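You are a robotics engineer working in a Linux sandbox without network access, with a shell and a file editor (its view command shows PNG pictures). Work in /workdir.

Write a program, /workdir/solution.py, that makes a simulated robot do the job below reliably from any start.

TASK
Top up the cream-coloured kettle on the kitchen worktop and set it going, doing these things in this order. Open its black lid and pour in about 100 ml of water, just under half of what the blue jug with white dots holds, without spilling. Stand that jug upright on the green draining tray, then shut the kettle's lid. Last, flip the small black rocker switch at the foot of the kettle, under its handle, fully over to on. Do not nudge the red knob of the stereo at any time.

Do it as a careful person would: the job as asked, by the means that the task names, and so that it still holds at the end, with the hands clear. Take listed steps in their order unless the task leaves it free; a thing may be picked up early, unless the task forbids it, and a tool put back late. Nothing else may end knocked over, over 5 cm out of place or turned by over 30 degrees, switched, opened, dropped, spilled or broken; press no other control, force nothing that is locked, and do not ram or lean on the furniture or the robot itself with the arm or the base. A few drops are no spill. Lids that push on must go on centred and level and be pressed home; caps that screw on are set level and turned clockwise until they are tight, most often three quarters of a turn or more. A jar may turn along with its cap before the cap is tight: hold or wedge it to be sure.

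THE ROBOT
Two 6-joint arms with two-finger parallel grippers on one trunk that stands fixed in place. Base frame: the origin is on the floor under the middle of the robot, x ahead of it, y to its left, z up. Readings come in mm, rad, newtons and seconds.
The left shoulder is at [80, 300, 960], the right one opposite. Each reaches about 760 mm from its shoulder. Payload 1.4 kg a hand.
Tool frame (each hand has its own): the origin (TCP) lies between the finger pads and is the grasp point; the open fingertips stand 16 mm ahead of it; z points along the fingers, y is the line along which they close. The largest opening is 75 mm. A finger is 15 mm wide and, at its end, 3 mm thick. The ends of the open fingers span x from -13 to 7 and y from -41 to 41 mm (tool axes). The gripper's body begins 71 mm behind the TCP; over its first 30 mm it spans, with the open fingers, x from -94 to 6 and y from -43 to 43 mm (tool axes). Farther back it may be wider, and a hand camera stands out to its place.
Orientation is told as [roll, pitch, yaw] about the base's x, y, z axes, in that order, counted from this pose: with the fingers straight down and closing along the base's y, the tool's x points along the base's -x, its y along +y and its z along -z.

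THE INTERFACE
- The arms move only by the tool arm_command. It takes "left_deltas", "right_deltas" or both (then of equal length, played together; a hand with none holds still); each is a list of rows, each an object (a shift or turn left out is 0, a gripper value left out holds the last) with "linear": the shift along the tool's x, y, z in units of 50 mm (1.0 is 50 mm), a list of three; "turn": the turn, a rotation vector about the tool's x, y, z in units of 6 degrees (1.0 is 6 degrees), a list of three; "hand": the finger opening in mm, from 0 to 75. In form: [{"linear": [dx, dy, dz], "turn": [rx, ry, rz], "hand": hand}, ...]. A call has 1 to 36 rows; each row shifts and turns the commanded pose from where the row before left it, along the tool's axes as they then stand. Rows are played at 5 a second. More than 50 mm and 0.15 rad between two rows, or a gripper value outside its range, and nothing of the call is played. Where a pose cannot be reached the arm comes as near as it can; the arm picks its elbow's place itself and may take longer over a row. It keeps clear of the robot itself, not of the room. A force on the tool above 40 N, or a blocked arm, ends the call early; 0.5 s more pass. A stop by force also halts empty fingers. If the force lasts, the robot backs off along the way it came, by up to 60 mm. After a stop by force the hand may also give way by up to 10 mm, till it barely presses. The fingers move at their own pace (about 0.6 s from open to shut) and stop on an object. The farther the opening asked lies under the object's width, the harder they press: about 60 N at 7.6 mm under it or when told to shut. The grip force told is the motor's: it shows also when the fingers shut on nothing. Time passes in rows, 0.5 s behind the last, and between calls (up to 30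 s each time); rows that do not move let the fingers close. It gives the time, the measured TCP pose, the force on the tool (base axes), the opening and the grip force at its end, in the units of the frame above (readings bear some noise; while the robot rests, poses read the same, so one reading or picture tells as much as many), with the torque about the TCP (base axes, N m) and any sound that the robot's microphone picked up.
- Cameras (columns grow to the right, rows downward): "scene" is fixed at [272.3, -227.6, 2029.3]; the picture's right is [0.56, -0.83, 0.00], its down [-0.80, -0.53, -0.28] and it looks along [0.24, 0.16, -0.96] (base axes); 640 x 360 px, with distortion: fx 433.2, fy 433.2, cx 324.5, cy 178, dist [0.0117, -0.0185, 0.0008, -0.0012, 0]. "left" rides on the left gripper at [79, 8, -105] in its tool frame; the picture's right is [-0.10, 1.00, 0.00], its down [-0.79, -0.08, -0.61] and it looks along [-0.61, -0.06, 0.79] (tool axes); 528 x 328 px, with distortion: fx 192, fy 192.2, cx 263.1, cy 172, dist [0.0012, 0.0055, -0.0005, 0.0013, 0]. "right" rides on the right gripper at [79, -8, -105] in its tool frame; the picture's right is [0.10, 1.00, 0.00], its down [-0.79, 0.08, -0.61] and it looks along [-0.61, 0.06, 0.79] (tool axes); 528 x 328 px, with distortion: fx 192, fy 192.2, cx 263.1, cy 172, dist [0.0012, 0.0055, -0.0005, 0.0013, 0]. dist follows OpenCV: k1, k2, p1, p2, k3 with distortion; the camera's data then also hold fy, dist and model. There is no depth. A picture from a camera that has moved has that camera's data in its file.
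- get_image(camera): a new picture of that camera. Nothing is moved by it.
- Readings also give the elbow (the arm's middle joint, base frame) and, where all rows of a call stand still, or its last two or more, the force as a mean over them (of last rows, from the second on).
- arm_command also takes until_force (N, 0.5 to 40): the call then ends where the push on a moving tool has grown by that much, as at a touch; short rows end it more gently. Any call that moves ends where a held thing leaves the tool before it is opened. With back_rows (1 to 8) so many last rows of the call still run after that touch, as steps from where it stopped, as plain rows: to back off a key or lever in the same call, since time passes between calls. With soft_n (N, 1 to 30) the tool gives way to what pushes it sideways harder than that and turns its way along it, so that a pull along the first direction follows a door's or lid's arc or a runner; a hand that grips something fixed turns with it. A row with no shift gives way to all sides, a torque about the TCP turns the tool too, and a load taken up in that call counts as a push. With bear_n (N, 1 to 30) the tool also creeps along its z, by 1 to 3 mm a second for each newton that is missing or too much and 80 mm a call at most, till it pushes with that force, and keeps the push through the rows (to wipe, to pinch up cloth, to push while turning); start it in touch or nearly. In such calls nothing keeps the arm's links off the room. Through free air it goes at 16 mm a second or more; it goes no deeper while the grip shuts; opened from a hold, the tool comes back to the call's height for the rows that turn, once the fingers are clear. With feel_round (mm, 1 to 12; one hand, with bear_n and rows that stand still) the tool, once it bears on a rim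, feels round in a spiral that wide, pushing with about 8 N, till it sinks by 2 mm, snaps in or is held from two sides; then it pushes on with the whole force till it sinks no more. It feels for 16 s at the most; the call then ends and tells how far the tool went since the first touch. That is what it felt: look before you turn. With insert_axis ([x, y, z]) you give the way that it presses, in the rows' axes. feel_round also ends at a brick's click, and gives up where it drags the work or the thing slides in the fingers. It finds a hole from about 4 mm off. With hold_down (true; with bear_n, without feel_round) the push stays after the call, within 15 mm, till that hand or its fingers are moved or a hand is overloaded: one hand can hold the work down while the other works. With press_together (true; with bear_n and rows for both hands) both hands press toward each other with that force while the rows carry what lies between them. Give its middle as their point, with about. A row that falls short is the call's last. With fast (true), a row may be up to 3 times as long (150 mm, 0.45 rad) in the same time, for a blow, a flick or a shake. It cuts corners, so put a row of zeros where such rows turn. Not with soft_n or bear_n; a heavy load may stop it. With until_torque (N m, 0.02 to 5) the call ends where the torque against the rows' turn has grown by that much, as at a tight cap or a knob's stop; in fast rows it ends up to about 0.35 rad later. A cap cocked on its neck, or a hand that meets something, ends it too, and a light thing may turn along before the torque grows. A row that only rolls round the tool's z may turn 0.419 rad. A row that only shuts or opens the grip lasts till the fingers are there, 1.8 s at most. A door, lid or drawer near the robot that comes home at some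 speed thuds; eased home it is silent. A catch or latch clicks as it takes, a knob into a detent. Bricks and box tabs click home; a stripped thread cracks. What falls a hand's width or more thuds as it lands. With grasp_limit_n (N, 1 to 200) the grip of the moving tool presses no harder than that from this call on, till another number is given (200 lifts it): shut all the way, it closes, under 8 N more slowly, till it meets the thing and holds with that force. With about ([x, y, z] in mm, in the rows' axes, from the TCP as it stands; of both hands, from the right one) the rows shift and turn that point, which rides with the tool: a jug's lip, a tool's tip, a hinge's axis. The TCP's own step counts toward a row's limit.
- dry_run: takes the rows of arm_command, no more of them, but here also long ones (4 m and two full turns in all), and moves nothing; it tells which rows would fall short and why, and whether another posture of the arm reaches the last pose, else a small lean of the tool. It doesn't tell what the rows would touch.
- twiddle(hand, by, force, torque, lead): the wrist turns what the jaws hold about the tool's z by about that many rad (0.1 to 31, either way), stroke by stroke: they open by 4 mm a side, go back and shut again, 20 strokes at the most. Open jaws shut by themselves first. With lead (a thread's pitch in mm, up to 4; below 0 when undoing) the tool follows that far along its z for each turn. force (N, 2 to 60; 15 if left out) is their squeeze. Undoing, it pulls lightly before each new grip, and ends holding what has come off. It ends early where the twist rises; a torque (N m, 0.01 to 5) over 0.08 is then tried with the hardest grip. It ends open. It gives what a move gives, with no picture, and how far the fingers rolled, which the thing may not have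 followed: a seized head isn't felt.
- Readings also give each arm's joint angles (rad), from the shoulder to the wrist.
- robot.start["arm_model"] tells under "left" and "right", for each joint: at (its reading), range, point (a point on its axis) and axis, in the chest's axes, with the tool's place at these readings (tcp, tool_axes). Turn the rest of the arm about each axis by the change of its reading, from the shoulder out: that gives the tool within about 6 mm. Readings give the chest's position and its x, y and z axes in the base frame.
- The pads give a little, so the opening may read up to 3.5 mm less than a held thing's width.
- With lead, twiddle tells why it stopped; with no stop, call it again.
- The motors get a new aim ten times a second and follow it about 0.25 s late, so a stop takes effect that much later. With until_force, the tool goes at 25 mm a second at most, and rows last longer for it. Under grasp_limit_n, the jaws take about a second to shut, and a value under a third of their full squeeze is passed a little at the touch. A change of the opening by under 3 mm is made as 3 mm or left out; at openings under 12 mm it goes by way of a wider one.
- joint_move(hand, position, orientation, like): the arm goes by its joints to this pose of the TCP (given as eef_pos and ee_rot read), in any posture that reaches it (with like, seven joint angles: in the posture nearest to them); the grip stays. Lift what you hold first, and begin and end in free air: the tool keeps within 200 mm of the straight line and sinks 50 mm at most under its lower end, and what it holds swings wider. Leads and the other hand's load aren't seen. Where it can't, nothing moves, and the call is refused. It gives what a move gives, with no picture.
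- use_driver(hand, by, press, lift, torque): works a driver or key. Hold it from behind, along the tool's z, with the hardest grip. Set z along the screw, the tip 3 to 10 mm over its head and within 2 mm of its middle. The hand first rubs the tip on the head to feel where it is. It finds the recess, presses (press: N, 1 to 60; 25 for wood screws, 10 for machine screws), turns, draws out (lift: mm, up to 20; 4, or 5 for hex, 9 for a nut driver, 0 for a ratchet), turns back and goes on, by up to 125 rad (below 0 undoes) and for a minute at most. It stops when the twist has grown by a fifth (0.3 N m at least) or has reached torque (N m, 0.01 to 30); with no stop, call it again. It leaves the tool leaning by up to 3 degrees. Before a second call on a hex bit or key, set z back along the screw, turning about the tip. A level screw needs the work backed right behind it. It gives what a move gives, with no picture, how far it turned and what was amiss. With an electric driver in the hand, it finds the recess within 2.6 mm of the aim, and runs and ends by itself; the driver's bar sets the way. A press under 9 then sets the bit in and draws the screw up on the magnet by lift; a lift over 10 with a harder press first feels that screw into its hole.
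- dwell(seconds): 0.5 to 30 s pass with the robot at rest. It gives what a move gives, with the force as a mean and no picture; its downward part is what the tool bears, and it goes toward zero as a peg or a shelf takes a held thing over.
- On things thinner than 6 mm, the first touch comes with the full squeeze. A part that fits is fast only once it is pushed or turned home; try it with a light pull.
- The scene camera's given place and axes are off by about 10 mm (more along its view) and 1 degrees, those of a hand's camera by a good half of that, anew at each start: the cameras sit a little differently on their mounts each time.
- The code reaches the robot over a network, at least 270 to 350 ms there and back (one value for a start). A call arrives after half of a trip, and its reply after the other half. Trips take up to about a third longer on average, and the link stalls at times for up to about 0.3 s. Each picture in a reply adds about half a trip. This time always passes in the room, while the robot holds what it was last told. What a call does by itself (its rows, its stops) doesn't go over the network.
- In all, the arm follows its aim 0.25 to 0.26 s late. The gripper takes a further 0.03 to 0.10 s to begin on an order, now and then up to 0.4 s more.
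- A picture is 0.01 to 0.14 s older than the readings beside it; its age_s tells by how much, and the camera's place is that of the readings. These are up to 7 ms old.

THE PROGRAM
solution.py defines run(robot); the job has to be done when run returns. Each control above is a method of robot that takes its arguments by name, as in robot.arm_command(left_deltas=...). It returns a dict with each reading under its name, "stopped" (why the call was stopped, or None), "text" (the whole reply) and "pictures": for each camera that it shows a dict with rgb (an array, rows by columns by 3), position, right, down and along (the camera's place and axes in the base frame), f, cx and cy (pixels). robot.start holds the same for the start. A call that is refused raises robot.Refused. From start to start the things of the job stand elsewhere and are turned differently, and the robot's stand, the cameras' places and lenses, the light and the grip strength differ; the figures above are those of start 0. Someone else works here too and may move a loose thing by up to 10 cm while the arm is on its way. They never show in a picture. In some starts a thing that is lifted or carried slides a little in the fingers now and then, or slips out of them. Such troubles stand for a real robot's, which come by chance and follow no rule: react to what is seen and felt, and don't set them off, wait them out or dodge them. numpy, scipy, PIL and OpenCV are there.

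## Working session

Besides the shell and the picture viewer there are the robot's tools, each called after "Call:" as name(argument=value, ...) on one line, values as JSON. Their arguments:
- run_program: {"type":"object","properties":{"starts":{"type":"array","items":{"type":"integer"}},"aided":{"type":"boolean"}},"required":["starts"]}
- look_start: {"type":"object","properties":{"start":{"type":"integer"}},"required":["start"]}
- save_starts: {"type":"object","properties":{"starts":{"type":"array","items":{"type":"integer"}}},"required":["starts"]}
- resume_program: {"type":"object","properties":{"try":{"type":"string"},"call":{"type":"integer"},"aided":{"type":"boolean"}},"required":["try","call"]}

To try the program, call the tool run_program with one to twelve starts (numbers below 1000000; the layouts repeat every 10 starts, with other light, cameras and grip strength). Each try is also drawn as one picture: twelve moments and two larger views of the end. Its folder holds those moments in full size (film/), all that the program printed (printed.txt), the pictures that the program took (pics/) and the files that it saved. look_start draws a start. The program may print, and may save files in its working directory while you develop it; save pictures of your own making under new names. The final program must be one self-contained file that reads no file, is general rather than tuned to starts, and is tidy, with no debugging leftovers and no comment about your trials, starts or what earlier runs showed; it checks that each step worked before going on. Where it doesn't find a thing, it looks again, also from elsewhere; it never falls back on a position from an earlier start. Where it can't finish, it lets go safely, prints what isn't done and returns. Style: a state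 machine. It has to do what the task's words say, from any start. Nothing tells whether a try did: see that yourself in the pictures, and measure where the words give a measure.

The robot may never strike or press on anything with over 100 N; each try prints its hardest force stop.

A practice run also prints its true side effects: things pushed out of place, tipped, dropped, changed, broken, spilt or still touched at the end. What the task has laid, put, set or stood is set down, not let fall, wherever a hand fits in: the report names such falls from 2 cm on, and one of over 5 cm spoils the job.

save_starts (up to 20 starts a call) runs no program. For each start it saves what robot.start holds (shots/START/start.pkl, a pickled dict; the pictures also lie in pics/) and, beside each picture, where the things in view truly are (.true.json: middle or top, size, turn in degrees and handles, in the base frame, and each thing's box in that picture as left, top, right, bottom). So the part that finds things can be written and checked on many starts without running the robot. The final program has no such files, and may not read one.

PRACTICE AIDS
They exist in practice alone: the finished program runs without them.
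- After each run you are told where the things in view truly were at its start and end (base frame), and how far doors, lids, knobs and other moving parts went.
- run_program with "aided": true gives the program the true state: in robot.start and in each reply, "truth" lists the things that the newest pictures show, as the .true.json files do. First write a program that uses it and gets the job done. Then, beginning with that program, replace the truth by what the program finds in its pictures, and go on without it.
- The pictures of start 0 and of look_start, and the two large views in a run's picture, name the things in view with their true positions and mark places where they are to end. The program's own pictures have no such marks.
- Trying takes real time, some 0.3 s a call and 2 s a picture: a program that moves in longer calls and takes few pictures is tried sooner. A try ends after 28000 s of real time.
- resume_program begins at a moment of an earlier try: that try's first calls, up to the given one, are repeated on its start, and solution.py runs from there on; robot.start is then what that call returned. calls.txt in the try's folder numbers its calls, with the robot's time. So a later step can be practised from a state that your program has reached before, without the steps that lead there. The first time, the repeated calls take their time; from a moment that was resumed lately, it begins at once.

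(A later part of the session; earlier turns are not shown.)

```bash
cd /workdir && cat src/d_arm.py src/f_room.py
```

```text
# ------------------------------------------------------------------ the arms

MOST_TRIM = vec(22, 22, 25, 0.08, 0.08, 0.08)


class Kinematics:
    """One arm's joints, for telling beforehand what it can reach."""

    JOINTS = [0, 1, 3, 4, 5, 6]
    STIFFNESS = 1000 * vec(80, 80, 80, 10, 10, 10)      # N mm a radian

    def __init__(self, start, hand):
        model = start["arm_model"][hand]
        chest = Pose(start["chest position"], np.transpose(start["chest axes"]))
        self.at, self.limits, point, axis = (np.array(model[k], float)[self.JOINTS]
                                             for k in ("at", "range", "point", "axis"))
        self.points, self.axes = chest(point), unit(axis @ chest.R.T)
        self.tool = chest @ Pose(model["tcp"], turn(rotvec_of(np.transpose(model["tool_axes"]))))

    def forward(self, angles):
        link, points, axes = Pose(), [], []
        for point, axis, angle in zip(self.points, self.axes, angles - self.at):
            points.append(link(point))
            axes.append(link.R @ axis)
            link = link @ Pose().turned(turn(axis * angle), point)
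        return link @ self.tool, np.array(points), np.array(axes)

    def jacobian(self, angles):
        """The tool's pose, and how each joint shifts and turns it."""
        tool, points, axes = self.forward(angles)
        return tool, np.vstack([np.cross(axes, tool.p - points).T, axes.T])

    def solve(self, goal, angles=(0, 0.6, 1.4, 0, 1.57, 0)):
        """The joint angles that come nearest to a pose, and whether they reach it."""
        angles, scale = np.array(angles, float), 1 / vec(200, 200, 200, 1, 1, 1)
        for _ in range(40):
            tool, jacobian = self.jacobian(angles)
            error, jacobian = scale * np.r_[goal.p - tool.p, rotvec_of(goal.R @ tool.R.T)], scale[:, None] * jacobian
            if np.linalg.norm(error) < 2e-3:
                return angles, True
            step = np.linalg.solve(jacobian.T @ jacobian + 1e-3 * np.eye(6), jacobian.T @ error)
            angles = np.clip(angles + step * min(1, 0.4 / np.abs(step).max()), *self.limits.T)
        return angles, False

    def spare_reach(self, goal):
        """By how many mm the arm could stretch beyond a pose."""
        shoulder, elbow, wrist = self.points[1:4]
        return (np.linalg.norm(elbow - shoulder) + np.linalg.norm(wrist - elbow)
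                - np.linalg.norm((goal @ self.tool.inv())(wrist) - shoulder))

    def nudged(self, pose, angles, change):
        """What becomes of a pose of the tool when its joints are turned a little farther."""
        return self.forward(angles + change)[0] @ self.forward(angles)[0].inv() @ pose

    def sag(self, angles, weight, centre):
        """How far the soft joints give way under a weight in the hand."""
        tool, points, axes = self.forward(angles)
        return -weight * np.cross(axes, tool(centre) - points) @ UP / self.STIFFNESS


class Trouble(Exception):
    """A step has not worked."""


class Arm:
    """One arm. Its poses are those of the real tool: the readings, put right by what its camera sees."""

    def __init__(self, robot, name):
        self.robot, self.name = robot, name
        self.kinematics = Kinematics(robot.start, name)
        self.take_readings(robot.start)
        self.command = self.read
        self.offsets, self.offsets_known = np.zeros(6), False       # what the joints' readings are off by
        at_rest = self.kinematics.jacobian(self.angles)[1] / vec(2.5, 2.5, 2.5, 0.05, 0.05, 0.05)[:, None]
        self.offsets_doubt = self.first_doubt = np.linalg.inv(at_rest.T @ at_rest + 30 * np.eye(6))
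        self.trim = np.zeros(6)         # what the command is ahead to beat the friction: mm and rad, base axes
        self.load, self.load_centre = 0.0, np.zeros(3)
        self.heard = ""
        view = View(robot.start["pictures"][name])
        view.camera = self.nominal_mount = self.read.inv() @ view.camera
        self.mount = calibrate_mount(view, self.opening)[0]

    def take_readings(self, reply):
        turned = Rotation.from_euler("xyz", reply[self.name + "_ee_rot"]).as_matrix()
        self.read = Pose(reply[self.name + "_eef_pos"], turned @ TOOL_DOWN)
        self.opening = reply[self.name + "_opening"]
        self.angles = np.array(reply[self.name + "_joint angles"])[Kinematics.JOINTS]

    @property
    def pose(self):
        return self.kinematics.nudged(self.read, self.angles, self.offsets)

    def command_for(self, goal):
        angles = self.kinematics.solve(goal, self.angles)[0]
        sag = self.kinematics.sag(angles, self.load, self.load_centre)
        aimed = self.kinematics.nudged(goal, angles, -self.offsets - sag)
        return Pose(aimed.p + self.trim[:3], turn(self.trim[3:]) @ aimed.R)

    def send(self, rows, **options):
        """Play rows; tells whether all of them were within reach."""
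        for i in range(0, len(rows), 36):
            try:
                reply = self.robot.arm_command(**{self.name + "_deltas": rows[i:i + 36]}, **options)
            except self.robot.Refused as refusal:
                self.start_afresh()
                raise Trouble(f"the {self.name} arm refused a move: {refusal}")
            self.take_readings(reply)
            self.heard = reply["text"].partition("heard:")[2]
            if reply["stopped"]:
                self.command, self.trim = self.read, np.zeros(6)
                raise Trouble(f"the {self.name} arm was stopped: {reply['stopped']}")
            if "out of reach" in reply["text"]:
                self.start_afresh()
                return False
        return True

    def start_afresh(self):
        """After rows that were not all played, the command is told from where the tool stands."""
        self.trim = np.zeros(6)
        self.command = self.command_for(self.pose)

    def move(self, *goals, speed=150, rate=35):
        """Lead the tool through some poses in one smooth run, at mm and degrees a second."""
        self.trim *= np.exp(-(self.pose.gap(goals[-1])[0] / 100) ** 2)
        corners = [self.command] + [self.command_for(goal) for goal in goals]
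        gaps = np.array([a.gap(b) for a, b in zip(corners, corners[1:])])
        times = np.r_[0, np.cumsum((gaps / [speed, rate]).max(1) + 1e-6)]
        count = int(times[-1] * 5) + 3
        pace = np.minimum(np.minimum(np.arange(count) + 1, count - np.arange(count)), 3)
        rows = []
        for at in np.interp(np.cumsum(pace) / pace.sum() * times[-1], times, np.arange(len(corners))):
            i = min(int(at), len(goals) - 1)
            pose = corners[i].toward(corners[i + 1], at - i)
            step, self.command = self.command.inv() @ pose, pose
            rows.append({"linear": (step.p / 50).tolist(), "turn": (rotvec_of(step.R) / np.radians(6)).tolist()})
        reached = self.send(rows)
        distance, angle = self.pose.gap(goals[-1])
        if distance > 60 or angle > 15:
            self.start_afresh()
            raise Trouble(f"the {self.name} hand does not get where it should")
        return reached

    def settle(self, goal, within=2.0, tries=4):
        """Make up for the joints' friction till the tool stands at the goal; gives the distance left."""
        for _ in range(tries):
            distance, angle = self.pose.gap(goal)
            if distance < within and angle < 0.5 * within:
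                break
            self.trim += 0.8 * np.r_[goal.p - self.pose.p, rotvec_of(goal.R @ self.pose.R.T)]
            self.trim = np.clip(self.trim, -MOST_TRIM, MOST_TRIM)
            if not self.move(goal, speed=40, rate=10):
                break
        return self.pose.gap(goal)[0]

    def reach(self, *goals, within=2.0, **pace):
        self.move(*goals, **pace)
        if self.settle(goals[-1], within) > within + 8:
            raise Trouble(f"the {self.name} hand does not get where it should")

    def fingers(self, opening, force=200):
        self.send([{"hand": opening}] * (2 if force == 200 else 5), grasp_limit_n=force)
        return self.opening

    def look(self):
        """A picture from the hand's camera; the room's straight edges in it tell how the hand is really turned."""
        view = View(self.robot.get_image(camera=self.name)["pictures"][self.name])
        self.read = view.camera @ self.nominal_mount.inv()
        view.camera = self.pose @ self.mount
        for hull in hand_hulls(self.opening):
            view.cover(self.pose(hull))
        spread = vec(1.2, 1.2, 1.2) if self.offsets_known else vec(2.5, 2.5, 3.5)
        rotation, doubt = room_tilt(view, self.pose.R, spread)
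        if doubt < 0.6 and np.degrees(np.linalg.norm(rotvec_of(rotation))) < 3 * spread.max():
            self.learn_offsets(rotvec_of(rotation))
            view.camera = Pose((self.pose @ self.mount).p, rotation @ view.camera.R)
        return view

    def learn_offsets(self, error):
        """One step of a Kalman filter, from how much farther the tool is turned than was thought."""
        axes = self.kinematics.jacobian(self.angles + self.offsets)[1][3:]
        doubt = self.offsets_doubt + 0.01 * self.first_doubt
        gain = doubt @ axes.T @ np.linalg.inv(axes @ doubt @ axes.T + 0.005 ** 2 * np.eye(3))
        self.offsets, self.offsets_known = self.offsets + gain @ error, True
        self.offsets_doubt = doubt - gain @ axes @ doubt
# ------------------------------------------------------------------ keeping clear

def hand_points(opening):
    """Points on the outside of a hand and its camera, in tool axes."""
    half = opening / 2
    lines = [((6, half + 3, 15), (6, half + 27, -65)), ((-8, half + 3, 15), (-94, half + 27, -55)),
             ((-8, half, 15), (-94, half, -55)), ((-94, 43, -60), (-94, 43, -101)), ((-94, 0, -65), (-94, 43, -65)),
             ((-94, 43, -71), (6, 43, -71)), ((-94, 43, -101), (6, 43, -101))]
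    return np.vstack([np.linspace(*line, 6) * [1, side, 1] for line in lines for side in (-1, 1)]
                     + [ring(34, z, np.arange(0, 360, 45)) + ROLL_AXIS for z in range(-130, -251, -30)]
                     + [grid((70, 96), (-22, 22), (-125, -98)), np.linspace((0, 0, -125), (83, 0, -125), 5)])


JUG_POINTS = np.vstack([ring(r, z, np.arange(0, 360, 30)) for r, z in JUG_BODY])


def off_box(points, low, high):
    beyond = np.maximum(low - points, points - high)
    return np.linalg.norm(np.maximum(beyond, 0), axis=-1) + np.minimum(beyond.max(-1), 0)


def off_drum(points, radius, bottom, top):
    flat = np.c_[np.hypot(points[:, 0], points[:, 1]) - radius, points[:, 2]]
    return off_box(flat, vec(-999, bottom), vec(0, top))


def off_line(points, a, b):
    along = np.clip((points - a) @ (b - a) / np.sum((b - a) ** 2), 0, 1)
    return np.linalg.norm(points - a - along[:, None] * (b - a), axis=1)


def clearance(points, kettle, tray=None):
    """The least gap between points and the kettle with its lid open, the stereo behind it, and the tray."""
    own = kettle.inv()(points)
    lid = lid_pose(LID_OPEN).inv()(own)
    gaps = [off_drum(own, np.interp(own[:, 2], (31, 211), (80, 61)), 0, KETTLE_RIM), off_drum(own, 90, 0, 24),
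            off_line(own, vec(-50, 0, 200), vec(-75, 0, 208)) - 10,
            off_box(SWITCH.inv()(own), vec(70, -9, 33), vec(127, 9, 43)),
            off_drum(lid - [7, 0, 0], 55, 204, 221), off_drum(lid - KNOB, 12, -20, 6),
            off_box(points - kettle.p, vec(108, -80, 0), vec(400, 160, 210)),
            off_box(points - kettle.p, vec(128, -95, 0), vec(400, 165, 400))]
    gaps += [off_line(own, a, b) - 10.5 for a, b in zip(KETTLE_HANDLE, KETTLE_HANDLE[1:])]
    if tray is not None:
        gaps.append(off_box(np.c_[tray.distance(points), own[:, 2]], vec(-999, -99), vec(0, 25)))
    return min(gap.min() for gap in gaps)
```

```bash
cd /workdir && cat src/e_things.py
```

```text
# ------------------------------------------------------------------ the things and how they look

WORKTOP = 830.0

# The kettle's frame: origin on the worktop under its axis, x toward its handle.
KETTLE_BODY = [(79.6, 31.3), (70.7, 121), (59.8, 211)]
KETTLE_HANDLE = np.array([(76, 0, 193), (105.5, 0, 194), (121.5, 0, 176), (127, 0, 80), (114, 0, 62), (86, 0, 52.6)])
KETTLE_RIM, KETTLE_SETBACK = 212.0, 130.0
HINGE, KNOB, LID_OPEN = vec(62, 0, 214), vec(-12.4, 0, 234.5), 82.0
SWITCH, SWITCH_PIVOT, SWITCH_ON = standing(0, 0, 0, -60), vec(72.5, 0, 38), 14.0

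# The jug's frame: origin in the middle of its foot, x toward its handle.
JUG_BODY = [(29.5, 0), (34.5, 10), (35, 25), (35, 45), (33.8, 65), (30.8, 90)]
JUG_HANDLE = np.array([(35.5, 0, 78), (49, 0, 77.5), (62.3, 0, 75.8), (72, 0, 68), (75, 0, 57), (75, 0, 45),
                       (71, 0, 35), (61, 0, 28.6), (49, 0, 26), (37, 0, 24)])
JUG_BAR, JUG_LIP, JUG_HEIGHT, JUG_WALL, JUG_FLOOR = 75.0, 30.8, 90.0, 2.4, 7.0
# Its white dots: degrees from the handle, height, half width and half height.
JUG_DOTS = [(-40, 82, 6.5, 6.5), (-46, 52.5, 7.5, 7.5), (-37, 31, 6.7, 7.7), (-2, 84, 7, 5), (8, 58.5, 5.7, 5.7),
            (82, 81, 5.7, 5.2), (83, 56.5, 6, 3), (76, 32, 5.7, 5), (-88, 79, 6, 3.5)]
JUG_FOOT_DOTS = vec(-42, -1, 80)


def lid_pose(angle):
    return Pose().turned(about([0, 1, 0], angle), HINGE)


def switch_pose(angle):
    return SWITCH @ Pose().turned(about([0, 1, 0], angle), SWITCH_PIVOT)


def seen_from(view, pose, outline):
    """A thing's outline in the room, as the view's camera sees it."""
    return placed(pose, outline(pose.inv()(view.camera.p)))


def kettle_outline(eye, round_parts_only=False):
    def wall(z):
        return np.interp(z, *np.array(KETTLE_BODY).T[::-1])

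    near = bearing(eye) + np.linspace(-65, 65, 22)
    foot, top, base = ring(*KETTLE_BODY[0], near), ring(*KETTLE_BODY[-1], near), ring(89.6, 0, near)
    rows = [flanks([(wall(z), z) for z in (34, 120, 170)], 14, eye, ANY), edge(foot, foot + 5 * UP, BRIGHT),
            edge(top, top - 5 * UP, BRIGHT, np.abs(wrap(near)) < 135), edge(base, base + 5 * UP, DARK)[::2],
            flanks([(89.6, 2), (89, 20)], 3, eye, DARK)]
    if not round_parts_only:
        handle = tube(KETTLE_HANDLE, 10.5, 20, eye, DARK)
        handle[:, 10] *= ~overlaps(handle, eye, KETTLE_BODY, 1)
        gauge = standing(0, 0, 0, -102)([(wall(z) - 0.7, y, z) for y, z in
                                         ((-12, 49), (-12, 159), (12, 159), (12, 49), (-12, 49))])
        rows += [handle] + [edge(polyline(gauge[i:i + 2], count), gauge[:4].mean(0), DARK,
                                 abs(wrap(bearing(eye) + 102)) < 55) for i, count in enumerate((10, 4, 10, 4))]
    return np.vstack(rows)


def lid_outline(eye):
    around = np.arange(0, 360, 15)
    dome = np.vstack([ring(r, z, around) for r, z in ((54, 212), (54, 215), (46, 217.5), (27, 220))]) + [7, 0, 0]
    head = np.vstack([ring(r, z, around) for r, z in ((8, -4.7), (11, -1.4), (11, 1.4), (8, 4.7))]) + KNOB
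    rows = np.vstack([silhouette(dome, 40, eye, DARK), silhouette(head, 20, eye, DARK)])
    rows[:, 10] = rows[:, 2] > 214
    return rows


def switch_outline(eye):
    rows = silhouette(grid((93, 126), (-8.7, 8.7), (36, 40.6)), 36, eye, DARK)
    rows[:, 10] = rows[:, 0] > 97
    return rows


def outer_radius(z):
    return np.interp(z, *np.array(JUG_BODY).T[::-1])


def dot_outline(degrees, z, half_width, half_height):
    side, up = ring(1, 0, np.arange(0, 360, 45))[:, :2].T
    radius = outer_radius(z + half_height * up)
    return edge(ring(radius, z + half_height * up, degrees + np.degrees(half_width * side / radius)),
                ring(outer_radius(z), z, degrees), DARK)


DOT_ROWS = np.vstack([dot_outline(*dot) for dot in JUG_DOTS])


def jug_outline(eye):
    near = bearing(eye) + np.linspace(-68, 68, 12)
    above, steep = eye[2] > JUG_HEIGHT, eye[2] - JUG_HEIGHT > 0.8 * np.hypot(eye[0], eye[1])
    handle = tube(JUG_HANDLE, 6, 27, eye, BRIGHT)
    handle[:, 10] *= ~(overlaps(handle, eye, JUG_BODY, 1) | overlaps(handle, eye, JUG_BODY, -1))
    dots, sight = DOT_ROWS.copy(), unit(eye - DOT_ROWS[:, :3])
    off_handle = np.linalg.norm(np.cross(sight[:, None], polyline(JUG_HANDLE, 24) - dots[:, None, :3]), axis=2).min(1)
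    dots[:, 10] = (np.sum(sight * unit(dots[:, :3] * [1, 1, 0]), 1) > 0.4) & (off_handle > 7.5)
    return np.vstack([
        flanks(JUG_BODY, 15, eye, BRIGHT),
        edge(ring(*JUG_BODY[0], near), (0, 0, 45), BRIGHT, np.abs(near[:, None] - JUG_FOOT_DOTS).min(1) > 11),
        edge(ring(*JUG_BODY[0], near + 180), (0, 0, 45), BRIGHT, eye[2] < -12)[::2],
        edge(ring(*JUG_BODY[-1], near + 180 * above), (0, 0, JUG_HEIGHT if steep else 45), BRIGHT),
        edge(ring(JUG_LIP - JUG_WALL, JUG_HEIGHT, near), (0, 0, JUG_HEIGHT), DARK, steep), handle, dots])


def best_match(view, image, contrast, outline, poses, span, height_span):
    """The best of some poses, each shifted by up to span mm sideways and height_span mm up or down."""
    step = max(2.0, np.linalg.norm(poses[0].p - view.camera.p) / 90)
    across, upward = (step * np.arange(-np.ceil(s / step), s / step + 1) for s in (span, height_span))
    shifts = grid(across, across, upward)
    scores = np.array([search_outline(view, image, seen_from(view, pose, outline), shifts, 2 * contrast, 1.7)
                       for pose in poses]) - 3 * ((shifts / [span, span, height_span]) ** 2).sum(1)
    which, shift = np.unravel_index(scores.argmax(), scores.shape)
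    return poses[which].shifted(shifts[shift])


def locate(view, image, contrast, outline, around, span, yaw_span):
    """Find an upright thing within span mm and yaw_span degrees of a pose; gives its pose and the fit's share."""
    yaws = 7 * np.arange(-(yaw_span // 7), yaw_span // 7 + 1)
    start = best_match(view, image, contrast, outline, [around @ standing(0, 0, 0, yaw) for yaw in yaws], span, 14)

    def pose_of(n):
        return Pose().turned(turn(np.radians(n[4:])), view.camera.p) @ standing(*n[:4])

    sight = start.p + 45 * UP - view.camera.p
    numbers, share, _ = max((fit_outline(view, image, lambda n: seen_from(view, pose_of(n), outline),
                                         np.r_[start.p + farther * sight, start.yaw, 0, 0, 0],
                                         [8, 8, 8, 4, 0.3, 0.3, 0.3], contrast, (6, 4, 3, 2, 2))
                             for farther in (0, -0.06, 0.06)), key=lambda fit: fit[1])
    return standing(*pose_of(numbers).p, numbers[3]), share


def find_kettle(view, around, span, yaw_span):
    return locate(view, view.light, 0.08, kettle_outline, around, span, yaw_span)


def find_jug(view, around, span, yaw_span):
    return locate(view, view.blue, 0.12, jug_outline, around, span, yaw_span)


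def spot_kettle(view):
    """Roughly where on the worktop the kettle stands, from its round parts."""
    tiles = [standing(x, y, WORKTOP + 5, -90) for x, y in grid(np.arange(550, 751, 100), np.arange(-50, 351, 100))]
    return best_match(view, view.light, 0.08, lambda eye: kettle_outline(eye, True), tiles, 50, 14)


def spot_jug(view, height):
    """Roughly where on the worktop the jug stands: at its bluest place."""
    places = grid(np.arange(480, 860, 4), np.arange(-550, 350, 4), [height]).reshape(-1, 25, 3)
    blueness = view.sample(cv2.GaussianBlur(view.blue * view.free, (0, 0), 6), view.project(places + 45 * UP))
    return standing(*places.reshape(-1, 3)[blueness.argmax()], 180)


def find_held_jug(view, expected):
    """The pose of the jug in the fingers, where it may have slid or tipped, and the fit's share."""
    def pose_of(n):
        return expected @ Pose(n[:3]) @ Pose().turned(turn(np.radians(n[3:])), vec(45, 0, 70))

    steps = np.arange(-12, 12.1, 2)
    shifts = grid(steps, (-4, -2, 0, 2, 4), steps)
    best = (-np.inf, None)
    for pitch in range(-48, 25, 4):
        rows = seen_from(view, pose_of(vec(0, 0, 0, 0, pitch, 0)), jug_outline)
        score = search_outline(view, view.blue, rows, shifts @ expected.R.T, 0.24, 2.0)
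        score -= 0.02 * (shifts ** 2).sum(1) + 0.2 * abs(pitch)
        if score.max() > best[0]:
            best = (score.max(), np.r_[shifts[score.argmax()], 0, pitch, 0])
    numbers, share, _ = fit_outline(view, view.blue, lambda n: seen_from(view, pose_of(n), jug_outline), best[1],
                                    [3, 1.5, 3, 1, 1.5, 2], 0.12, (4, 3, 2, 2))
    return pose_of(numbers), share


def jug_from_above(view, jug):
    """The jug's pose fitted anew with the camera's lean left free, for measuring inside it."""
    def pose_of(n):
        return Pose().turned(turn(np.radians(n[4:])), view.camera.p) @ standing(*n[:4])

    numbers, share, _ = fit_outline(view, view.blue, lambda n: seen_from(view, pose_of(n), jug_outline),
                                    np.r_[jug.p, jug.yaw, 0, 0, 0], [5, 5, 5, 6, 2, 2, 2], 0.12, (6, 4, 3, 2, 2))
    return pose_of(numbers), share


def find_angle(view, kettle, pose_at, outline, angles):
    """The angle at which a hinged part of the kettle is seen, and the share of its outline that bears it out."""
    scores = []
    for angle in angles:
        rows = seen_from(view, kettle @ pose_at(angle), outline)
        score = search_outline(view, view.light, rows, grid((-1, 0, 1), (-1, 0, 1), [0]), 0.1, 1.0)
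        scores.append(score.max() / max(rows[:, 10].sum(), 1))
    return angles[np.argmax(scores)], max(scores)


def inner_radius(z):
    return outer_radius(z) - JUG_WALL


def volume_under(point, up):
    """The ml that the jug holds under a level through a point; both in the jug's frame."""
    z = np.arange(JUG_FLOOR + 0.25, JUG_HEIGHT, 0.5)
    radius = inner_radius(z)
    edge_at = np.clip((point @ up - z * up[2]) / max(np.hypot(up[0], up[1]), 1e-6) / radius, -1, 1)
    return np.sum(radius ** 2 * (np.arccos(-edge_at) + edge_at * np.sqrt(1 - edge_at ** 2))) * 0.5 / 1000


def volume_kept(tilt):
    """The ml that stay in the jug at a tilt in degrees."""
    return volume_under(vec(JUG_LIP - JUG_WALL, 0, JUG_HEIGHT), about([0, 1, 0], -tilt) @ UP)


def tilt_keeping(volume):
    tilts = np.arange(90.0, -1, -1)
    return np.interp(volume, [volume_kept(tilt) for tilt in tilts], tilts)


def water_level(view, jug):
    """The height of the waterline on the jug's far wall, where blue turns to grey, and the size of that step."""
    eye = jug.inv()(view.camera.p)
    z = np.arange(10, JUG_HEIGHT - 8, 0.5)
    wall = ring(inner_radius(z)[:, None], z[:, None], bearing(eye) + 180 + np.arange(-60, 61, 4))
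    at_mouth = wall + (eye - wall) * (JUG_HEIGHT - wall[..., 2:]) / (eye[2] - wall[..., 2:])
    pixels = view.project(jug(wall))
    seen = (np.linalg.norm(at_mouth[..., :2], axis=-1) < JUG_LIP - JUG_WALL - 1.5) & view.shows(pixels)
    blueness = view.sample(view.blue / (view.light ** 2 + 0.05), pixels)
    both = seen[8:] & seen[:-8]
    step = ((blueness[8:] - blueness[:-8]) * both).sum(1) / np.maximum(both.sum(1), 10)
    peak = step.argmax()
    weight = np.maximum(step - 0.6 * step[peak], 0) * (np.abs(np.arange(len(step)) - peak) <= 6)
    return np.sum(weight * z[4:-4]) / max(weight.sum(), 1e-9), step[peak]


def tray_lies_round(view, place):
    """Whether the tray's green is seen on both sides of a place and before it."""
    near = place.p + ring(vec(42, 48, 54)[:, None], 0, bearing(view.camera.p - place.p) + np.arange(-100, 101, 5))
    pixels = view.project(near)
    seen = view.shows(pixels) & (view.sample(view.blue, pixels) < 0.1)
    return seen.sum() > 20 and np.mean(view.sample(view.green, pixels)[seen] > 0.1) > 0.75


class TrayMap:
    """Where the green tray lies, as cells of the worktop."""

    CELL = 5.0
    XS, YS = np.arange(350, 950, CELL), np.arange(-750, 450, CELL)

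    def __init__(self, view):
        cells = grid(self.XS, self.YS, [WORKTOP + 15]).reshape(len(self.XS), len(self.YS), 3)
        pixels = view.project(cells)
        green = (view.sample(view.green, pixels) > 0.12) & view.shows(pixels)
        green = cv2.morphologyEx(green.astype(np.uint8), cv2.MORPH_OPEN, np.ones((5, 5)))
        count, labels, stats, _ = cv2.connectedComponentsWithStats(green)
        self.mask = np.zeros_like(green)
        if count > 1:
            patch = np.argwhere(labels == 1 + stats[1:, cv2.CC_STAT_AREA].argmax())
            cv2.fillConvexPoly(self.mask, cv2.convexHull(patch[:, ::-1].astype(np.int32)), 1)
        self.area = self.mask.sum() * self.CELL ** 2
        self.middle = np.average(cells, axis=(0, 1), weights=np.dstack([self.mask + 1e-9] * 3))
        self.distances = self.CELL * (cv2.distanceTransform(1 - self.mask, cv2.DIST_L2, 5)
                                      - cv2.distanceTransform(self.mask, cv2.DIST_L2, 5))

    def distance(self, points):
        """How far points lie outside the tray's edge, seen from above; below zero inside."""
        i, j = (np.clip(np.round((points[..., k] - axis[0]) / self.CELL).astype(int), 0, len(axis) - 1)
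                for k, axis in enumerate((self.XS, self.YS)))
        return self.distances[i, j]
```

```bash
cd /workdir && sed -n 1,270p src/g_job.py
```

```text
# ------------------------------------------------------------------ a hand at work

PARKED = {"left": Pose((320, 340, 1050), aim(0, 60)), "right": Pose((330, -370, 1050), aim(0, 60))}
LOOKOUTS = {"left": [Pose((370, 170, 1070), aim(0, 52)), Pose((370, 60, 1080), aim(5, 55)),
                     Pose((360, 280, 1090), aim(-20, 55))],
            "right": [Pose((400, -180, 1060), aim(10, 45)), Pose((400, -80, 1080), aim(0, 48)),
                      Pose((400, -340, 1060), aim(10, 48))]}


def backed(pose, distance):
    return pose @ Pose((0, 0, -distance))


def handle_hold(dip, depth, height, slant=0):
    """The tool on the jug's handle, in the jug's frame, with the TCP depth mm past the bar."""
    return Pose(vec(JUG_BAR, 0, height) + depth * heading(180 + slant), aim(180 + slant, dip))


# The pads pinch the top of the handle's bow, and the wall below it leans on the fingertips: so the jug cannot tip.
CARRYING_HOLD, POURING_HOLD = handle_hold(37, 26, 59), handle_hold(14, 26, 50)
MOST_DROOP = 8.0
NUDGE = 5.0     # how far the fingertips push the jug on, to be sure of touching its wall


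def jug_weight(ml):
    return 1.6 + 0.0098 * ml


class Hand(Arm):
    """An arm with the things' poses as it has seen them: each arm has small errors of its own."""

    def __init__(self, robot, name):
        super().__init__(robot, name)
        self.kettle = self.jug = None
        self.hold = None        # the tool in the jug's frame when it was gripped
        self.held = None        # the jug in the tool's frame while it is carried
        self.trail = []         # the poses that the jug has been carried through

    def withdraw(self):
        """Let go of whatever stands between the fingers, back out and park."""
        if 4 < self.opening < 30:
            self.fingers(self.opening + 26)
        way = []
        if self.pose.p[0] > 420 or self.pose.p[2] < 1000:
            out = backed(self.pose, 85)
            way = [out, Pose((min(out.p[0], 420), out.p[1], max(out.p[2], 1020)), out.R)]
        self.move(*way, PARKED[self.name])

    def see_kettle(self, view, span=20, yaw_span=8):
        kettle, share = find_kettle(view, self.kettle, span, yaw_span)
        if share > 0.55:
            self.kettle = kettle
        return share > 0.55

    def see_jug(self, view, span=20, yaw_span=8):
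        front_edge = self.kettle.p - [KETTLE_SETBACK, 0, 0]
        if view.camera.p[2] < front_edge[2] + 10:
            view.cover(grid([front_edge[0]], view.camera.p[1] + vec(-150, 150), front_edge[2] - vec(0, 80)))
        jug, share = find_jug(view, self.jug, span, yaw_span)
        if share > 0.42:
            self.jug = jug
        return share > 0.42

    def face_jug(self, hold, opening, distance, nudge=0.0):
        """Bring the open fingers round the jug's handle, having seen from close by that it is still there."""
        self.fingers(opening)
        before = self.jug
        self.reach(backed(self.jug @ hold, distance), within=4)
        view = self.look()
        self.see_kettle(view, 10)
        if not self.see_jug(view) or self.jug.gap(before)[0] > 20:
            raise Trouble("the jug is not where it was")
        self.jug = self.jug @ Pose((-nudge, 0, 0))
        self.reach(backed(self.jug @ hold, distance - 24), within=3, speed=60)
        self.reach(self.jug @ hold, within=3, speed=35)

    def see_held_jug(self, needed=True):
        """See how the jug sits in the fingers by now; gives the view."""
        if self.opening < 5:
            self.held, self.load = None, 0.0
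            raise Trouble("the jug has left the fingers")
        view = self.look()
        jug, share = find_held_jug(view, self.pose @ self.held)
        if share > 0.3:
            self.held = self.pose.inv() @ jug
        elif needed:
            raise Trouble("the jug is not seen in the fingers")
        return view

    def tool_for(self, jug):
        return jug @ self.held.inv()

    def droop(self):
        return (self.hold @ self.held).tilt

    def pick_up(self, hold, height, ml):
        """Lift the jug by its handle. Each grip is first tried just over the worktop."""
        self.hold = hold
        for nudge in (NUDGE, 1.5 * NUDGE, 2 * NUDGE):
            self.face_jug(hold, 38, 72, nudge)
            if not 6 < self.fingers(0) < 18:
                raise Trouble("the jug's handle is not between the fingers")
            self.held, self.trail = hold.inv(), [self.jug.shifted(height * UP)]
            self.load, self.load_centre = jug_weight(ml), self.held(vec(8, 0, 35))
            self.move(self.tool_for(self.jug.shifted(35 * UP)), speed=30, rate=10)
            self.see_held_jug()
            if self.droop() < MOST_DROOP:
                self.move(self.tool_for(self.trail[0].shifted(5 * UP)), speed=40, rate=10)
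                return
            self.lower(self.jug)
        raise Trouble("the jug tips in the fingers")

    def carry(self, *poses, speed=70, rate=15):
        for pose in poses:
            self.trail += [self.trail[-1].toward(pose, part) for part in (0.25, 0.5, 0.75, 1)]
        self.move(*map(self.tool_for, poses), speed=speed, rate=rate)

    def roll_upright(self, place):
        """Set a jug that has tipped in the fingers on the edge of its foot, and roll it upright about that."""
        toe = vec(-JUG_BODY[0][0], 0, 0)
        on_edge = (self.pose @ self.held)(toe) * [1, 1, 0] + place.p * UP
        upright = (place @ self.hold).shifted(on_edge - place(toe))
        self.move(*(Pose(upright.turned(about(place.R[:, 1], -angle), on_edge).p, upright.R)
                    for angle in np.linspace(self.droop(), 0, 5)), speed=25, rate=10)
        self.held = self.hold.inv()

    def lower(self, place):
        """Lower the jug till it sinks no farther, and let go of it."""
        if self.droop() >= MOST_DROOP:
            self.roll_upright(place)
        self.move(self.tool_for(place.shifted(2 * UP)), speed=22, rate=10)
        for depth in (10, 22, 34):
            before = self.pose.p[2]
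            self.move(self.tool_for(place.shifted(-depth * UP)), speed=22, rate=10)
            if before - self.pose.p[2] < 6:
                break
        else:
            raise Trouble("nothing bears the jug")
        place = place.shifted((self.pose.p[2] - self.tool_for(place).p[2]) * UP)
        self.load, self.trim = 0.0, np.zeros(6)
        self.move(self.tool_for(place.shifted(-2 * UP)), speed=25, rate=6)
        self.jug, self.held = place, None
        self.fingers(40)
        self.move(backed(self.pose, 75), speed=50)

    def put_down(self, place):
        """Stand the jug at a place, and see that it stands there."""
        self.move(self.tool_for(place.shifted(35 * UP)), speed=50, rate=15)
        self.see_held_jug(needed=False)
        if self.droop() < MOST_DROOP:
            self.settle(self.tool_for(place.shifted(30 * UP)), 6, 2)
        self.lower(place)
        if not self.see_jug(self.look()):
            raise Trouble("the jug does not stand where it was put down")

    def take_back(self):
        """Carry the jug back the way it came and stand it where it was."""
        if (self.pose @ self.held).gap(self.jug)[0] < 20:
            return self.lower(self.jug)
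        nearest = np.argmin([np.dot((self.pose @ self.held).gap(pose), (1, 2)) for pose in self.trail])
        self.trail = self.trail[:max(nearest, 1)]
        self.move(*map(self.tool_for, self.trail[::-1]), speed=80, rate=18)
        self.put_down(self.jug)

    def clear_out(self):
        """After a step that has failed: stand the jug down, if it is held, and get the hand out of the way."""
        self.start_afresh()
        if self.held is not None:
            self.see_held_jug(needed=False)
            self.take_back()
        self.withdraw()


# ------------------------------------------------------------------ the job

STEPS = ["open the kettle's lid", "pour in the water", "stand the jug on the tray", "shut the lid",
         "switch the kettle on"]
MOST_TROUBLES = 8
WANTED_ML, SHORT_ML = 100.0, 12.0
CLINGING_ML = 15.0      # what surface tension holds back above the lip
TRAY_FLOOR, LEAST_TRAY_AREA = 7.0, 40000
POUR_AZIMUTH = 0.0
GAUGE_VIEWS = [Pose((54, -24, 149), aim(0, 40, 75)), Pose((25, -42, 150), aim(15, 40, 90)),
               Pose((42, -34, 156), aim(8, 42, 82))]


class Job:
    """A state machine: each state is a method that does one step, checks it and names the next state."""

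    def __init__(self, robot):
        self.robot = robot
        self.left, self.right = Hand(robot, "left"), Hand(robot, "right")
        self.tray = None                # as the right hand sees it
        self.steps_done = 0
        self.first_ml = self.now_ml = None
        self.pours, self.tilt_reached = 0, None

    # ---- the kettle, its lid and its switch

    def front_view(self, side):
        """The left hand stands before the kettle and sees all of it, the lid between the open fingers."""
        left = self.left
        left.move(Pose(left.kettle.p + [-185, side, 235], aim(-(side + 20) / 3.3, 46)))
        if left.opening < 70:
            left.fingers(75)
        view = left.look()
        if not left.see_kettle(view):
            raise Trouble("the kettle is not where it was")
        return view

    def angle_seen(self, pose_at, outline, angles):
        """The angle of the lid or the switch, from the first of some places that shows it clearly."""
        for side in (15, -45, 65):
            angle, share = find_angle(self.front_view(side), self.left.kettle, pose_at, outline, angles)
            if share > 0.45:
                return angle
        raise Trouble("a part of the kettle is not seen")

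    def lid_angle(self):
        return self.angle_seen(lid_pose, lid_outline, np.arange(-3, 88.0))

    def switch_angle(self):
        return self.angle_seen(switch_pose, switch_outline, np.arange(-4, 20.0))

    def knob_hold(self, angle):
        return self.left.kettle @ lid_pose(angle) @ Pose(KNOB + [0, -2, 1.5], aim(85, 10))

    def swing_lid(self, start, end):
        left, start = self.left, np.clip(start, 0, LID_OPEN)
        left.fingers(55)
        left.reach(backed(self.knob_hold(start), 130), backed(self.knob_hold(start), 65), within=4)
        if not left.see_kettle(left.look(), 12):
            raise Trouble("the kettle is not seen before its lid")
        left.reach(backed(self.knob_hold(start), 30), speed=60)
        left.reach(self.knob_hold(start), speed=40, within=2.5)
        if not 17 < left.fingers(0, 25) < 28:
            raise Trouble("the lid's knob is not between the fingers")
        left.move(*(self.knob_hold(angle) for angle in np.linspace(start, end, 12)[1:]), speed=40, rate=22)
        left.fingers(50)
        left.move(backed(self.knob_hold(end), 40), backed(self.knob_hold(end), 135), speed=80)

    def over_switch(self, height):
        """The tool with its shut fingertips some mm above the switch's outer end."""
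        tip = (self.left.kettle @ SWITCH)(vec(116, 0, 41 + height))
        return Pose(tip - aim(15, 45) @ vec(6, 0, 15), aim(15, 45))

    # ---- the jug

    def room(self, tool, opening):
        """The mm that the right hand has to spare at a pose: in its reach, and round it on its way in."""
        points = np.vstack([backed(tool, b)(hand_points(opening)) for b in range(0, 81, 10)])
        kettle = self.right.kettle.shifted((self.right.jug.p - self.right.kettle.p) * UP)
        return min(clearance(points, kettle, self.tray), points[:, 2].min() - kettle.p[2],
                   self.right.kinematics.spare_reach(tool) - 18)

    def room_to_lift(self, jug):
        return self.room(jug @ Pose((-NUDGE, 0, 0)) @ CARRYING_HOLD, 38)

    def plan_slide(self):
        """A light hold on the handle's bar, and a shift of it that leaves room to lift the jug.

        The jug turns into line with the fingers as they shut. Gives the hold, the shift and the jug's new pose.
        """
        jug, kettle = self.right.jug, self.right.kettle
        slants = {slant: max((handle_hold(dip, -3, height, slant) for dip in (24, 28, 32, 36) for height in (58, 64)),
                             key=lambda hold: self.room(jug @ hold, 32)) for slant in (0, 25, 35, 45, -25, -35, -45)}
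        slant = max(slants, key=lambda s: min(self.room(jug @ slants[s], 32), 25) - 0.02 * abs(s))
        hold, turned = slants[slant], jug.turned(about(UP, 0.9 * slant), jug(vec(JUG_BAR, 0, 0)))

        def merit(shift):
```

```bash
cd /workdir && sed -n 271,530p src/g_job.py; cat harness.py
```

```text
            moved = turned.shifted(shift)
            swept = np.vstack([moved(JUG_POINTS) - part * shift for part in (0, 0.2, 0.4)])
            return min(self.room_to_lift(moved), self.room((jug @ hold).shifted(shift), 36) + 12,
                       clearance(swept, kettle, self.tray), moved.p[0] - kettle.p[0] + KETTLE_SETBACK - 40,
                       20) - 0.1 * np.linalg.norm(shift)

        shift = max(grid(np.arange(-80, 31, 8), np.arange(-80, 81, 8), [0]), key=merit)
        return hold, shift, turned.shifted(shift)

    def station(self):
        """A free place at the front of the worktop, where a hand's camera can hang before the edge."""
        kettle = self.right.kettle
        places = [standing(*kettle.p + [-68, y, 0], 184) for y in range(-200, -139, 10)]
        return max(places, key=lambda place: clearance(
            np.vstack([place(JUG_POINTS), (place @ POURING_HOLD)(hand_points(40))]), kettle, self.tray))

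    def pouring_pose(self, tilt):
        """The jug tipped toward the lid, low over the kettle. Water that creeps back along its wall falls in too."""
        way = heading(POUR_AZIMUTH - 90)
        lip = self.left.kettle(vec(11, 3, KETTLE_RIM))
        jug = standing(*lip - JUG_LIP * way - JUG_HEIGHT * UP, POUR_AZIMUTH + 180)
        jug = jug.turned(about(np.cross(UP, way), tilt), lip)
        return jug.shifted((lip[2] + np.interp(tilt, (0, 35), (30, 18)) - jug(JUG_POINTS)[:, 2].min()) * UP)

    def tip(self, start, end, rate):
        left = self.left
        left.load = min(left.load, jug_weight(volume_kept(end)))
        left.carry(*map(self.pouring_pose, np.linspace(start, end, 7)[1:]), speed=50, rate=rate)

    def last_tilt(self):
        """The tilt that leaves the right amount in the jug; a top-up goes on from the tilt reached before."""
        missing = WANTED_ML - (self.first_ml - self.now_ml)
        if self.tilt_reached is None:
            return tilt_keeping(self.now_ml - missing - CLINGING_ML)
        return tilt_keeping(volume_kept(self.tilt_reached) - missing)

    # ---- the states

    def find_kettle(self):
        left = self.left
        for lookout in LOOKOUTS["left"]:
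            left.move(lookout)
            view = left.look()
            left.kettle = spot_kettle(view)
            if left.see_kettle(view, 20, 45):
                return "open_lid" if self.steps_done < 3 else "shut_lid"
        raise Trouble("the kettle is not seen")

    def open_lid(self):
        angle = self.lid_angle()
        if angle < 72:
            self.swing_lid(angle, LID_OPEN - 1)
            if self.lid_angle() < 72:
                raise Trouble("the lid is not open")
        self.steps_done = max(self.steps_done, 1)
        self.left.move(PARKED["left"])
        return "find_jug"

    def find_jug(self):
        right = self.right
        for lookout in LOOKOUTS["right"]:
            right.move(lookout)
            view = right.look()
            right.kettle, self.tray = self.left.kettle, TrayMap(view)
            if right.see_kettle(view, 35) and self.tray.area > LEAST_TRAY_AREA:
                right.jug = spot_jug(view, right.kettle.p[2])
                if right.see_jug(view, 30, 90):
                    return "approach_jug"
        raise Trouble("the jug or the tray is not seen")

    def approach_jug(self):
        """Look from nearer by, and choose what the jug needs next."""
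        right = self.right
        before = right.jug
        right.move(Pose(right.jug.p + [-200, -50, 165], aim(14, 42)))
        view = right.look()
        right.see_kettle(view, 15)
        if not right.see_jug(view, 40, 50) or right.jug.gap(before)[0] > 55:
            raise Trouble("the jug is not where it was")
        if self.room_to_lift(right.jug) < 13:
            return "free_handle"
        return "fetch_jug" if self.steps_done < 2 else "stand_jug"

    def free_handle(self):
        """Where the hand has no room or reach to lift the jug, slide it to a better place first."""
        right = self.right
        hold, shift, moved = self.plan_slide()
        right.face_jug(hold, 32, 52)
        if not 6 < right.fingers(0, 6) < 26:
            raise Trouble("the jug's handle is not between the fingers")
        goal = (right.jug @ hold).shifted(shift)
        right.trim = np.zeros(6)
        right.move(goal, speed=20)
        right.settle(goal, 4, 1)
        right.fingers(36)
        right.move(backed(right.pose, 55), speed=50)
        right.jug = moved
        if not right.see_jug(right.look(), 30, 35) or self.room_to_lift(right.jug) < 5:
            raise Trouble("the jug's handle is not free")
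        return "fetch_jug" if self.steps_done < 2 else "stand_jug"

    def fetch_jug(self):
        right, station = self.right, self.station()
        distance, angle = right.jug.gap(station)
        if distance > 12 or angle > 8:
            right.pick_up(CARRYING_HOLD, 42, self.now_ml or 170)
            lifted = right.trail[0]
            lane = min(right.kettle.p[1] - 208, lifted.p[1])
            right.carry(standing(lifted.p[0] - 15, lane, lifted.p[2], lifted.yaw),
                        standing(station.p[0] + 20, lane, lifted.p[2], station.yaw), speed=60)
            right.put_down(station)
        return "gauge"

    def gauge(self):
        """Read the water's level in the jug, till two views agree."""
        right, levels, agreed = self.right, [], []
        before = Pose(right.jug.p + [-130, -10, 175], aim(10, 38))
        right.move(before)
        right.fingers(20)
        for stand in GAUGE_VIEWS:
            stand = stand.shifted(right.jug.p)
            right.reach(backed(stand, 70), stand, within=6)
            view = right.look()
            jug, share = jug_from_above(view, find_jug(view, right.jug, 30, 8)[0])
            level, step = water_level(view, jug)
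            right.move(backed(stand, 70))
            if share > 0.42 and step > 0.1:
                agreed = [(level + other) / 2 for other in levels if abs(level - other) < 2.5]
                levels.append(level)
            if agreed:
                break
        right.move(before)
        if not agreed:
            raise Trouble("the water's level in the jug is not seen")
        self.now_ml = volume_under(agreed[0] * UP, UP)
        self.first_ml = self.first_ml if self.pours else self.now_ml
        if self.first_ml - self.now_ml > WANTED_ML - SHORT_ML:
            self.steps_done = 2
            return "stand_jug"
        right.move(PARKED["right"])
        return "pour" if self.pours < 3 else "give_up"

    def pour(self):
        left = self.left
        left.jug = self.right.jug.shifted(left.kettle.p - self.right.kettle.p)
        before = Pose(left.jug.p + [-150, 0, 190], aim(0, 30))
        left.move(before)
        if not left.see_jug(left.look(), 30):
            raise Trouble("the jug is not where it was")
        left.pick_up(POURING_HOLD, 35, self.now_ml)
        left.carry(standing(*left.kettle.p + [-95, -170, 100], left.jug.yaw),
                   standing(*left.kettle.p + [-125, -90, 240], 182), standing(*left.kettle.p + [-115, 0, 265], 180),
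                   self.pouring_pose(0), speed=80)
        left.see_held_jug()
        left.settle(left.tool_for(self.pouring_pose(0)), 5)
        brim, last, way_here = tilt_keeping(self.now_ml) - 10, self.last_tilt(), list(left.trail)
        self.tip(0, brim, 12)
        left.see_kettle(left.see_held_jug(), 12)
        left.reach(left.tool_for(self.pouring_pose(brim)), within=4, speed=30, rate=8)
        self.pours, self.tilt_reached = self.pours + 1, None
        self.tip(brim, last, 6)
        left.see_held_jug()
        left.settle(left.tool_for(self.pouring_pose(last)), 3, 2)
        self.robot.dwell(seconds=2)
        left.see_held_jug()
        self.tilt_reached = (left.pose @ left.held).tilt
        self.tip(last, 0, 20)
        self.robot.dwell(seconds=1)
        left.trail = way_here
        left.take_back()
        left.move(before, PARKED["left"])
        return "gauge"

    def stand_jug(self):
        right, before = self.right, self.right.pose
        right.move(Pose((400, self.tray.middle[1], 1110), aim(0, 62)))
        self.tray = TrayMap(right.look())
        if self.tray.area < LEAST_TRAY_AREA:
            raise Trouble("the tray is not seen")
        right.move(before)
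        right.pick_up(CARRYING_HOLD, 52, self.now_ml)
        place = standing(min(self.tray.middle[0], 700), self.tray.middle[1], right.kettle.p[2] + TRAY_FLOOR, 180)
        right.carry(place.shifted(45 * UP))
        if not tray_lies_round(right.see_held_jug(), place):
            raise Trouble("the tray is not where it was")
        right.put_down(place)
        right.move(backed(right.pose, 50))
        view = right.look()
        if not (right.see_jug(view) and tray_lies_round(view, right.jug)):
            raise Trouble("the jug does not stand on the tray")
        self.steps_done = 3
        right.move(PARKED["right"])
        return "shut_lid"

    def shut_lid(self):
        angle = self.lid_angle()
        if angle > 3:
            self.swing_lid(angle, -1)
            if self.lid_angle() > 3:
                raise Trouble("the lid is not shut")
        self.steps_done = 4
        return "switch_on"

    def switch_on(self):
        left = self.left
        if self.switch_angle() < SWITCH_ON - 4:
            left.fingers(0, 10)
            left.reach(backed(self.over_switch(25), 60), self.over_switch(25), within=3, speed=100)
            left.see_kettle(left.look(), 12)
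            left.reach(self.over_switch(8), speed=30)
            for depth in range(10, 41, 6):
                clicked = "click" in left.heard
                left.move(self.over_switch(-depth), speed=15)
                if clicked:
                    break
            left.move(self.over_switch(25), backed(self.over_switch(25), 60), speed=50)
            if self.switch_angle() < SWITCH_ON - 4:
                raise Trouble("the switch is not on")
        self.steps_done = 5
        left.move(PARKED["left"])
        return "done"

    # ---- the machine

    def make_safe(self):
        """Stand the jug down and park both hands; tells whether they are rid of it."""
        for hand in (self.left, self.right):
            for _ in range(4):
                try:
                    hand.clear_out()
                    break
                except Trouble as trouble:
                    print(f"While clearing out: {trouble}.")
        return self.left.held is None and self.right.held is None

    def run(self):
        """After a trouble the hands clear out and all is looked for anew; what is done already is passed over."""
        state, troubles = "find_kettle", 0
        self.make_safe()
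        while state not in ("done", "give_up"):
            try:
                state = getattr(self, state)()
            except Trouble as trouble:
                print(f"In {state}: {trouble}.")
                troubles += 1
                state = "find_kettle" if self.make_safe() and troubles < MOST_TROUBLES else "give_up"
        print("Done." if state == "done" else f"Not done: {'; '.join(STEPS[self.steps_done:])}.")


def run(robot):
    Job(robot).run()

# ---- development harness
import pickle as _pk, traceback as _tb, builtins as _bi, time as _time
np.set_printoptions(precision=1,suppress=True,linewidth=220)
_LOG=[];_T={};_NOW={'t':0,'state':'','n':0};_F=[]
def _p(*a): _F.append(' '.join(map(str,a)))
def print(*a):
    _p('PRINT',*a)
    if _NOW.setdefault('np',0)<8 or str(a[0]).startswith(('Done','Not done','EXC')):_bi.print(*[str(x)[:110] for x in a])
    _NOW['np']+=1
class _Spy:
    def __init__(s,r): s.r=r;s.start=r.start;s.Refused=r.Refused
    def _do(s,f,**k):
        r=getattr(s.r,f)(**k);_NOW['n']+=1
        if 't' in r:_NOW['t']=r['t']
        _T.update({t['name']:t for t in r.get('truth',[])});_NOW['r']=r
        ex=[l for l in r['text'].split('\n') if f in('arm_command','dwell') and l.strip() and not l.startswith(('left_','right_','chest','t:','stops so')) and 'joints allow' not in l]
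        if ex:_p('   TEXT',_NOW['n'],str(ex)[:300])
        return r
    def arm_command(s,**k): return s._do('arm_command',**k)
    def get_image(s,**k): return s._do('get_image',**k)
    def dwell(s,**k): return s._do('dwell',**k)
    def dry_run(s,**k): return s._do('dry_run',**k)
def _fmt(x):
    if isinstance(x,Pose): return f'P({x.p} yaw {x.yaw:.1f} tilt {x.tilt:.1f})'
    if isinstance(x,tuple): return '('+', '.join(map(_fmt,x))+')'
    if isinstance(x,(float,np.floating)): return f'{x:.2f}'
    return str(x)
def _truth(n):
    t=_T.get(n)
    if not t:return ''
    if 'now' in t:return f" TRUE {t['now']}"
    c=vec(*t['centre'])-(31.3 if n=='kettle' else 22.5)*heading(t['yaw']);return f" TRUE {c[:2]} z {t['foot_top_z'][0]} yaw {t['yaw']} tilt {t['tilt']}"
def _trace(n,tn=None):
    f=globals()[n]
    def g(*a,**k):
        r=f(*a,**k);_p('  ',n,_fmt(r),_truth(tn(a) if callable(tn) else tn))
        if isinstance(a[0],View): _LOG[-1]['calls'].append((n,r,[getattr(x,"__name__",x) for x in a[1:]]))
        return r
    globals()[n]=g
_trace('find_kettle','kettle');_trace('find_jug','coffee bean jug');_trace('find_held_jug','coffee bean jug');_trace('water_level');_trace('jug_from_above')
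_trace('find_angle',lambda a:'kettle lid' if a[2] is lid_pose else 'kettle switch')
_look=Arm.look
def _l(s):
    v=_look(s);_p(f"  look{len(_LOG)} {s.name} #{_NOW['n']} t={_NOW['t']} at",s.pose.p,'offs',np.degrees(s.offsets),'open',s.opening)
    _snap();_LOG.append(dict(state=_NOW['state'],cam=s.name,pic=_NOW['r']['pictures'][s.name],camera=(v.camera.p,v.camera.R),tool=(s.pose.p,s.pose.R),opening=s.opening,T=dict(_T),calls=[],t=_NOW['t'],n=_NOW['n']));return v
Arm.look=_l
_move=Arm.move
def _m(s,*g,**k):
    r=_move(s,*g,**k)
    _p(f"    move {s.name[0]} #{_NOW['n']}",g[-1].p,'err',s.pose.p-g[-1].p,np.degrees(rotvec_of(s.pose.R@g[-1].R.T)),'trim',s.trim[:3],'lag %.0f'%s.command.gap(s.read)[0],'F',_NOW['r'][s.name+'_ft_force']);return r
Arm.move=_m
_fing=Arm.fingers
def _f(s,*a):
    r=_fing(s,*a)
    if a[0]==0:_p('   shut',r,_NOW['r'][s.name+'_gripper_force'])
    return r
Arm.fingers=_f
def _st(n):
    f=getattr(Job,n)
    def g(s):
        _p(f"== {n} #{_NOW['n']} t={_NOW['t']}");_NOW['state']=n;_snap()
        try:r=f(s)
        except Trouble as e: _p('   TROUBLE',e);raise
        if n=='gauge':_p('   ML',_fmt((s.first_ml,s.now_ml)))
        return r
    setattr(Job,n,g)
for _n in STATES_TRACED:_st(_n)
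def _plain(x):
    if isinstance(x,Pose):return ('P',x.p.copy(),x.R.copy())
    if isinstance(x,(tuple,list)):return type(x)(map(_plain,x))
    if isinstance(x,np.ndarray):return x.copy()
    if isinstance(x,dict):return {k:_plain(v) for k,v in x.items()}
    if type(x).__name__ in('Hand','Job','Kinematics','TrayMap'):return ('O',type(x).__name__,{k:_plain(v) for k,v in vars(x).items() if k!='robot'})
    return x
def _unplain(x,robot):
    if isinstance(x,tuple) and len(x)==3 and isinstance(x[0],str):
        if x[0]=='P':return Pose(x[1],x[2])
        if x[0]=='O':
            o=object.__new__(globals()[x[1]]);o.__dict__.update(_unplain(x[2],robot));o.robot=robot;return o
    if isinstance(x,(tuple,list)):return type(x)(_unplain(y,robot) for y in x)
    if isinstance(x,dict):return {k:_unplain(v,robot) for k,v in x.items()}
    return x
_SN={};_J=[]
def _snap():
    if _J:_SN[_NOW['n']]=_plain(_J[0])
_ji=Job.__init__
def _i(s,r):_ji(s,r);_J.append(s)
Job.__init__=_i
_run=run
def run(robot):
    try:
        if 'SNAP' in globals():
            import base64,zlib
            _NOW['n']=SNAP_N;_NOW['r']=robot.start;_J.append(_unplain(_pk.loads(zlib.decompress(base64.b64decode(SNAP))),_Spy(robot)));resumed(_J[0])
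        else:_run(_Spy(robot))
    except Exception:_p(_tb.format_exc());print('EXC',_tb.format_exc().strip().split('\n')[-1])
    _p('calls',_NOW['n'],'t',_NOW['t'],'cpu',_time.process_time())
    for e in _LOG:e['calls']=_plain(e['calls'])
    _pk.dump(_LOG,open('log.pkl','wb'));_pk.dump(_SN,open('snap.pkl','wb'));open('log.txt','w').write('\n'.join(_F)+'\n')
```

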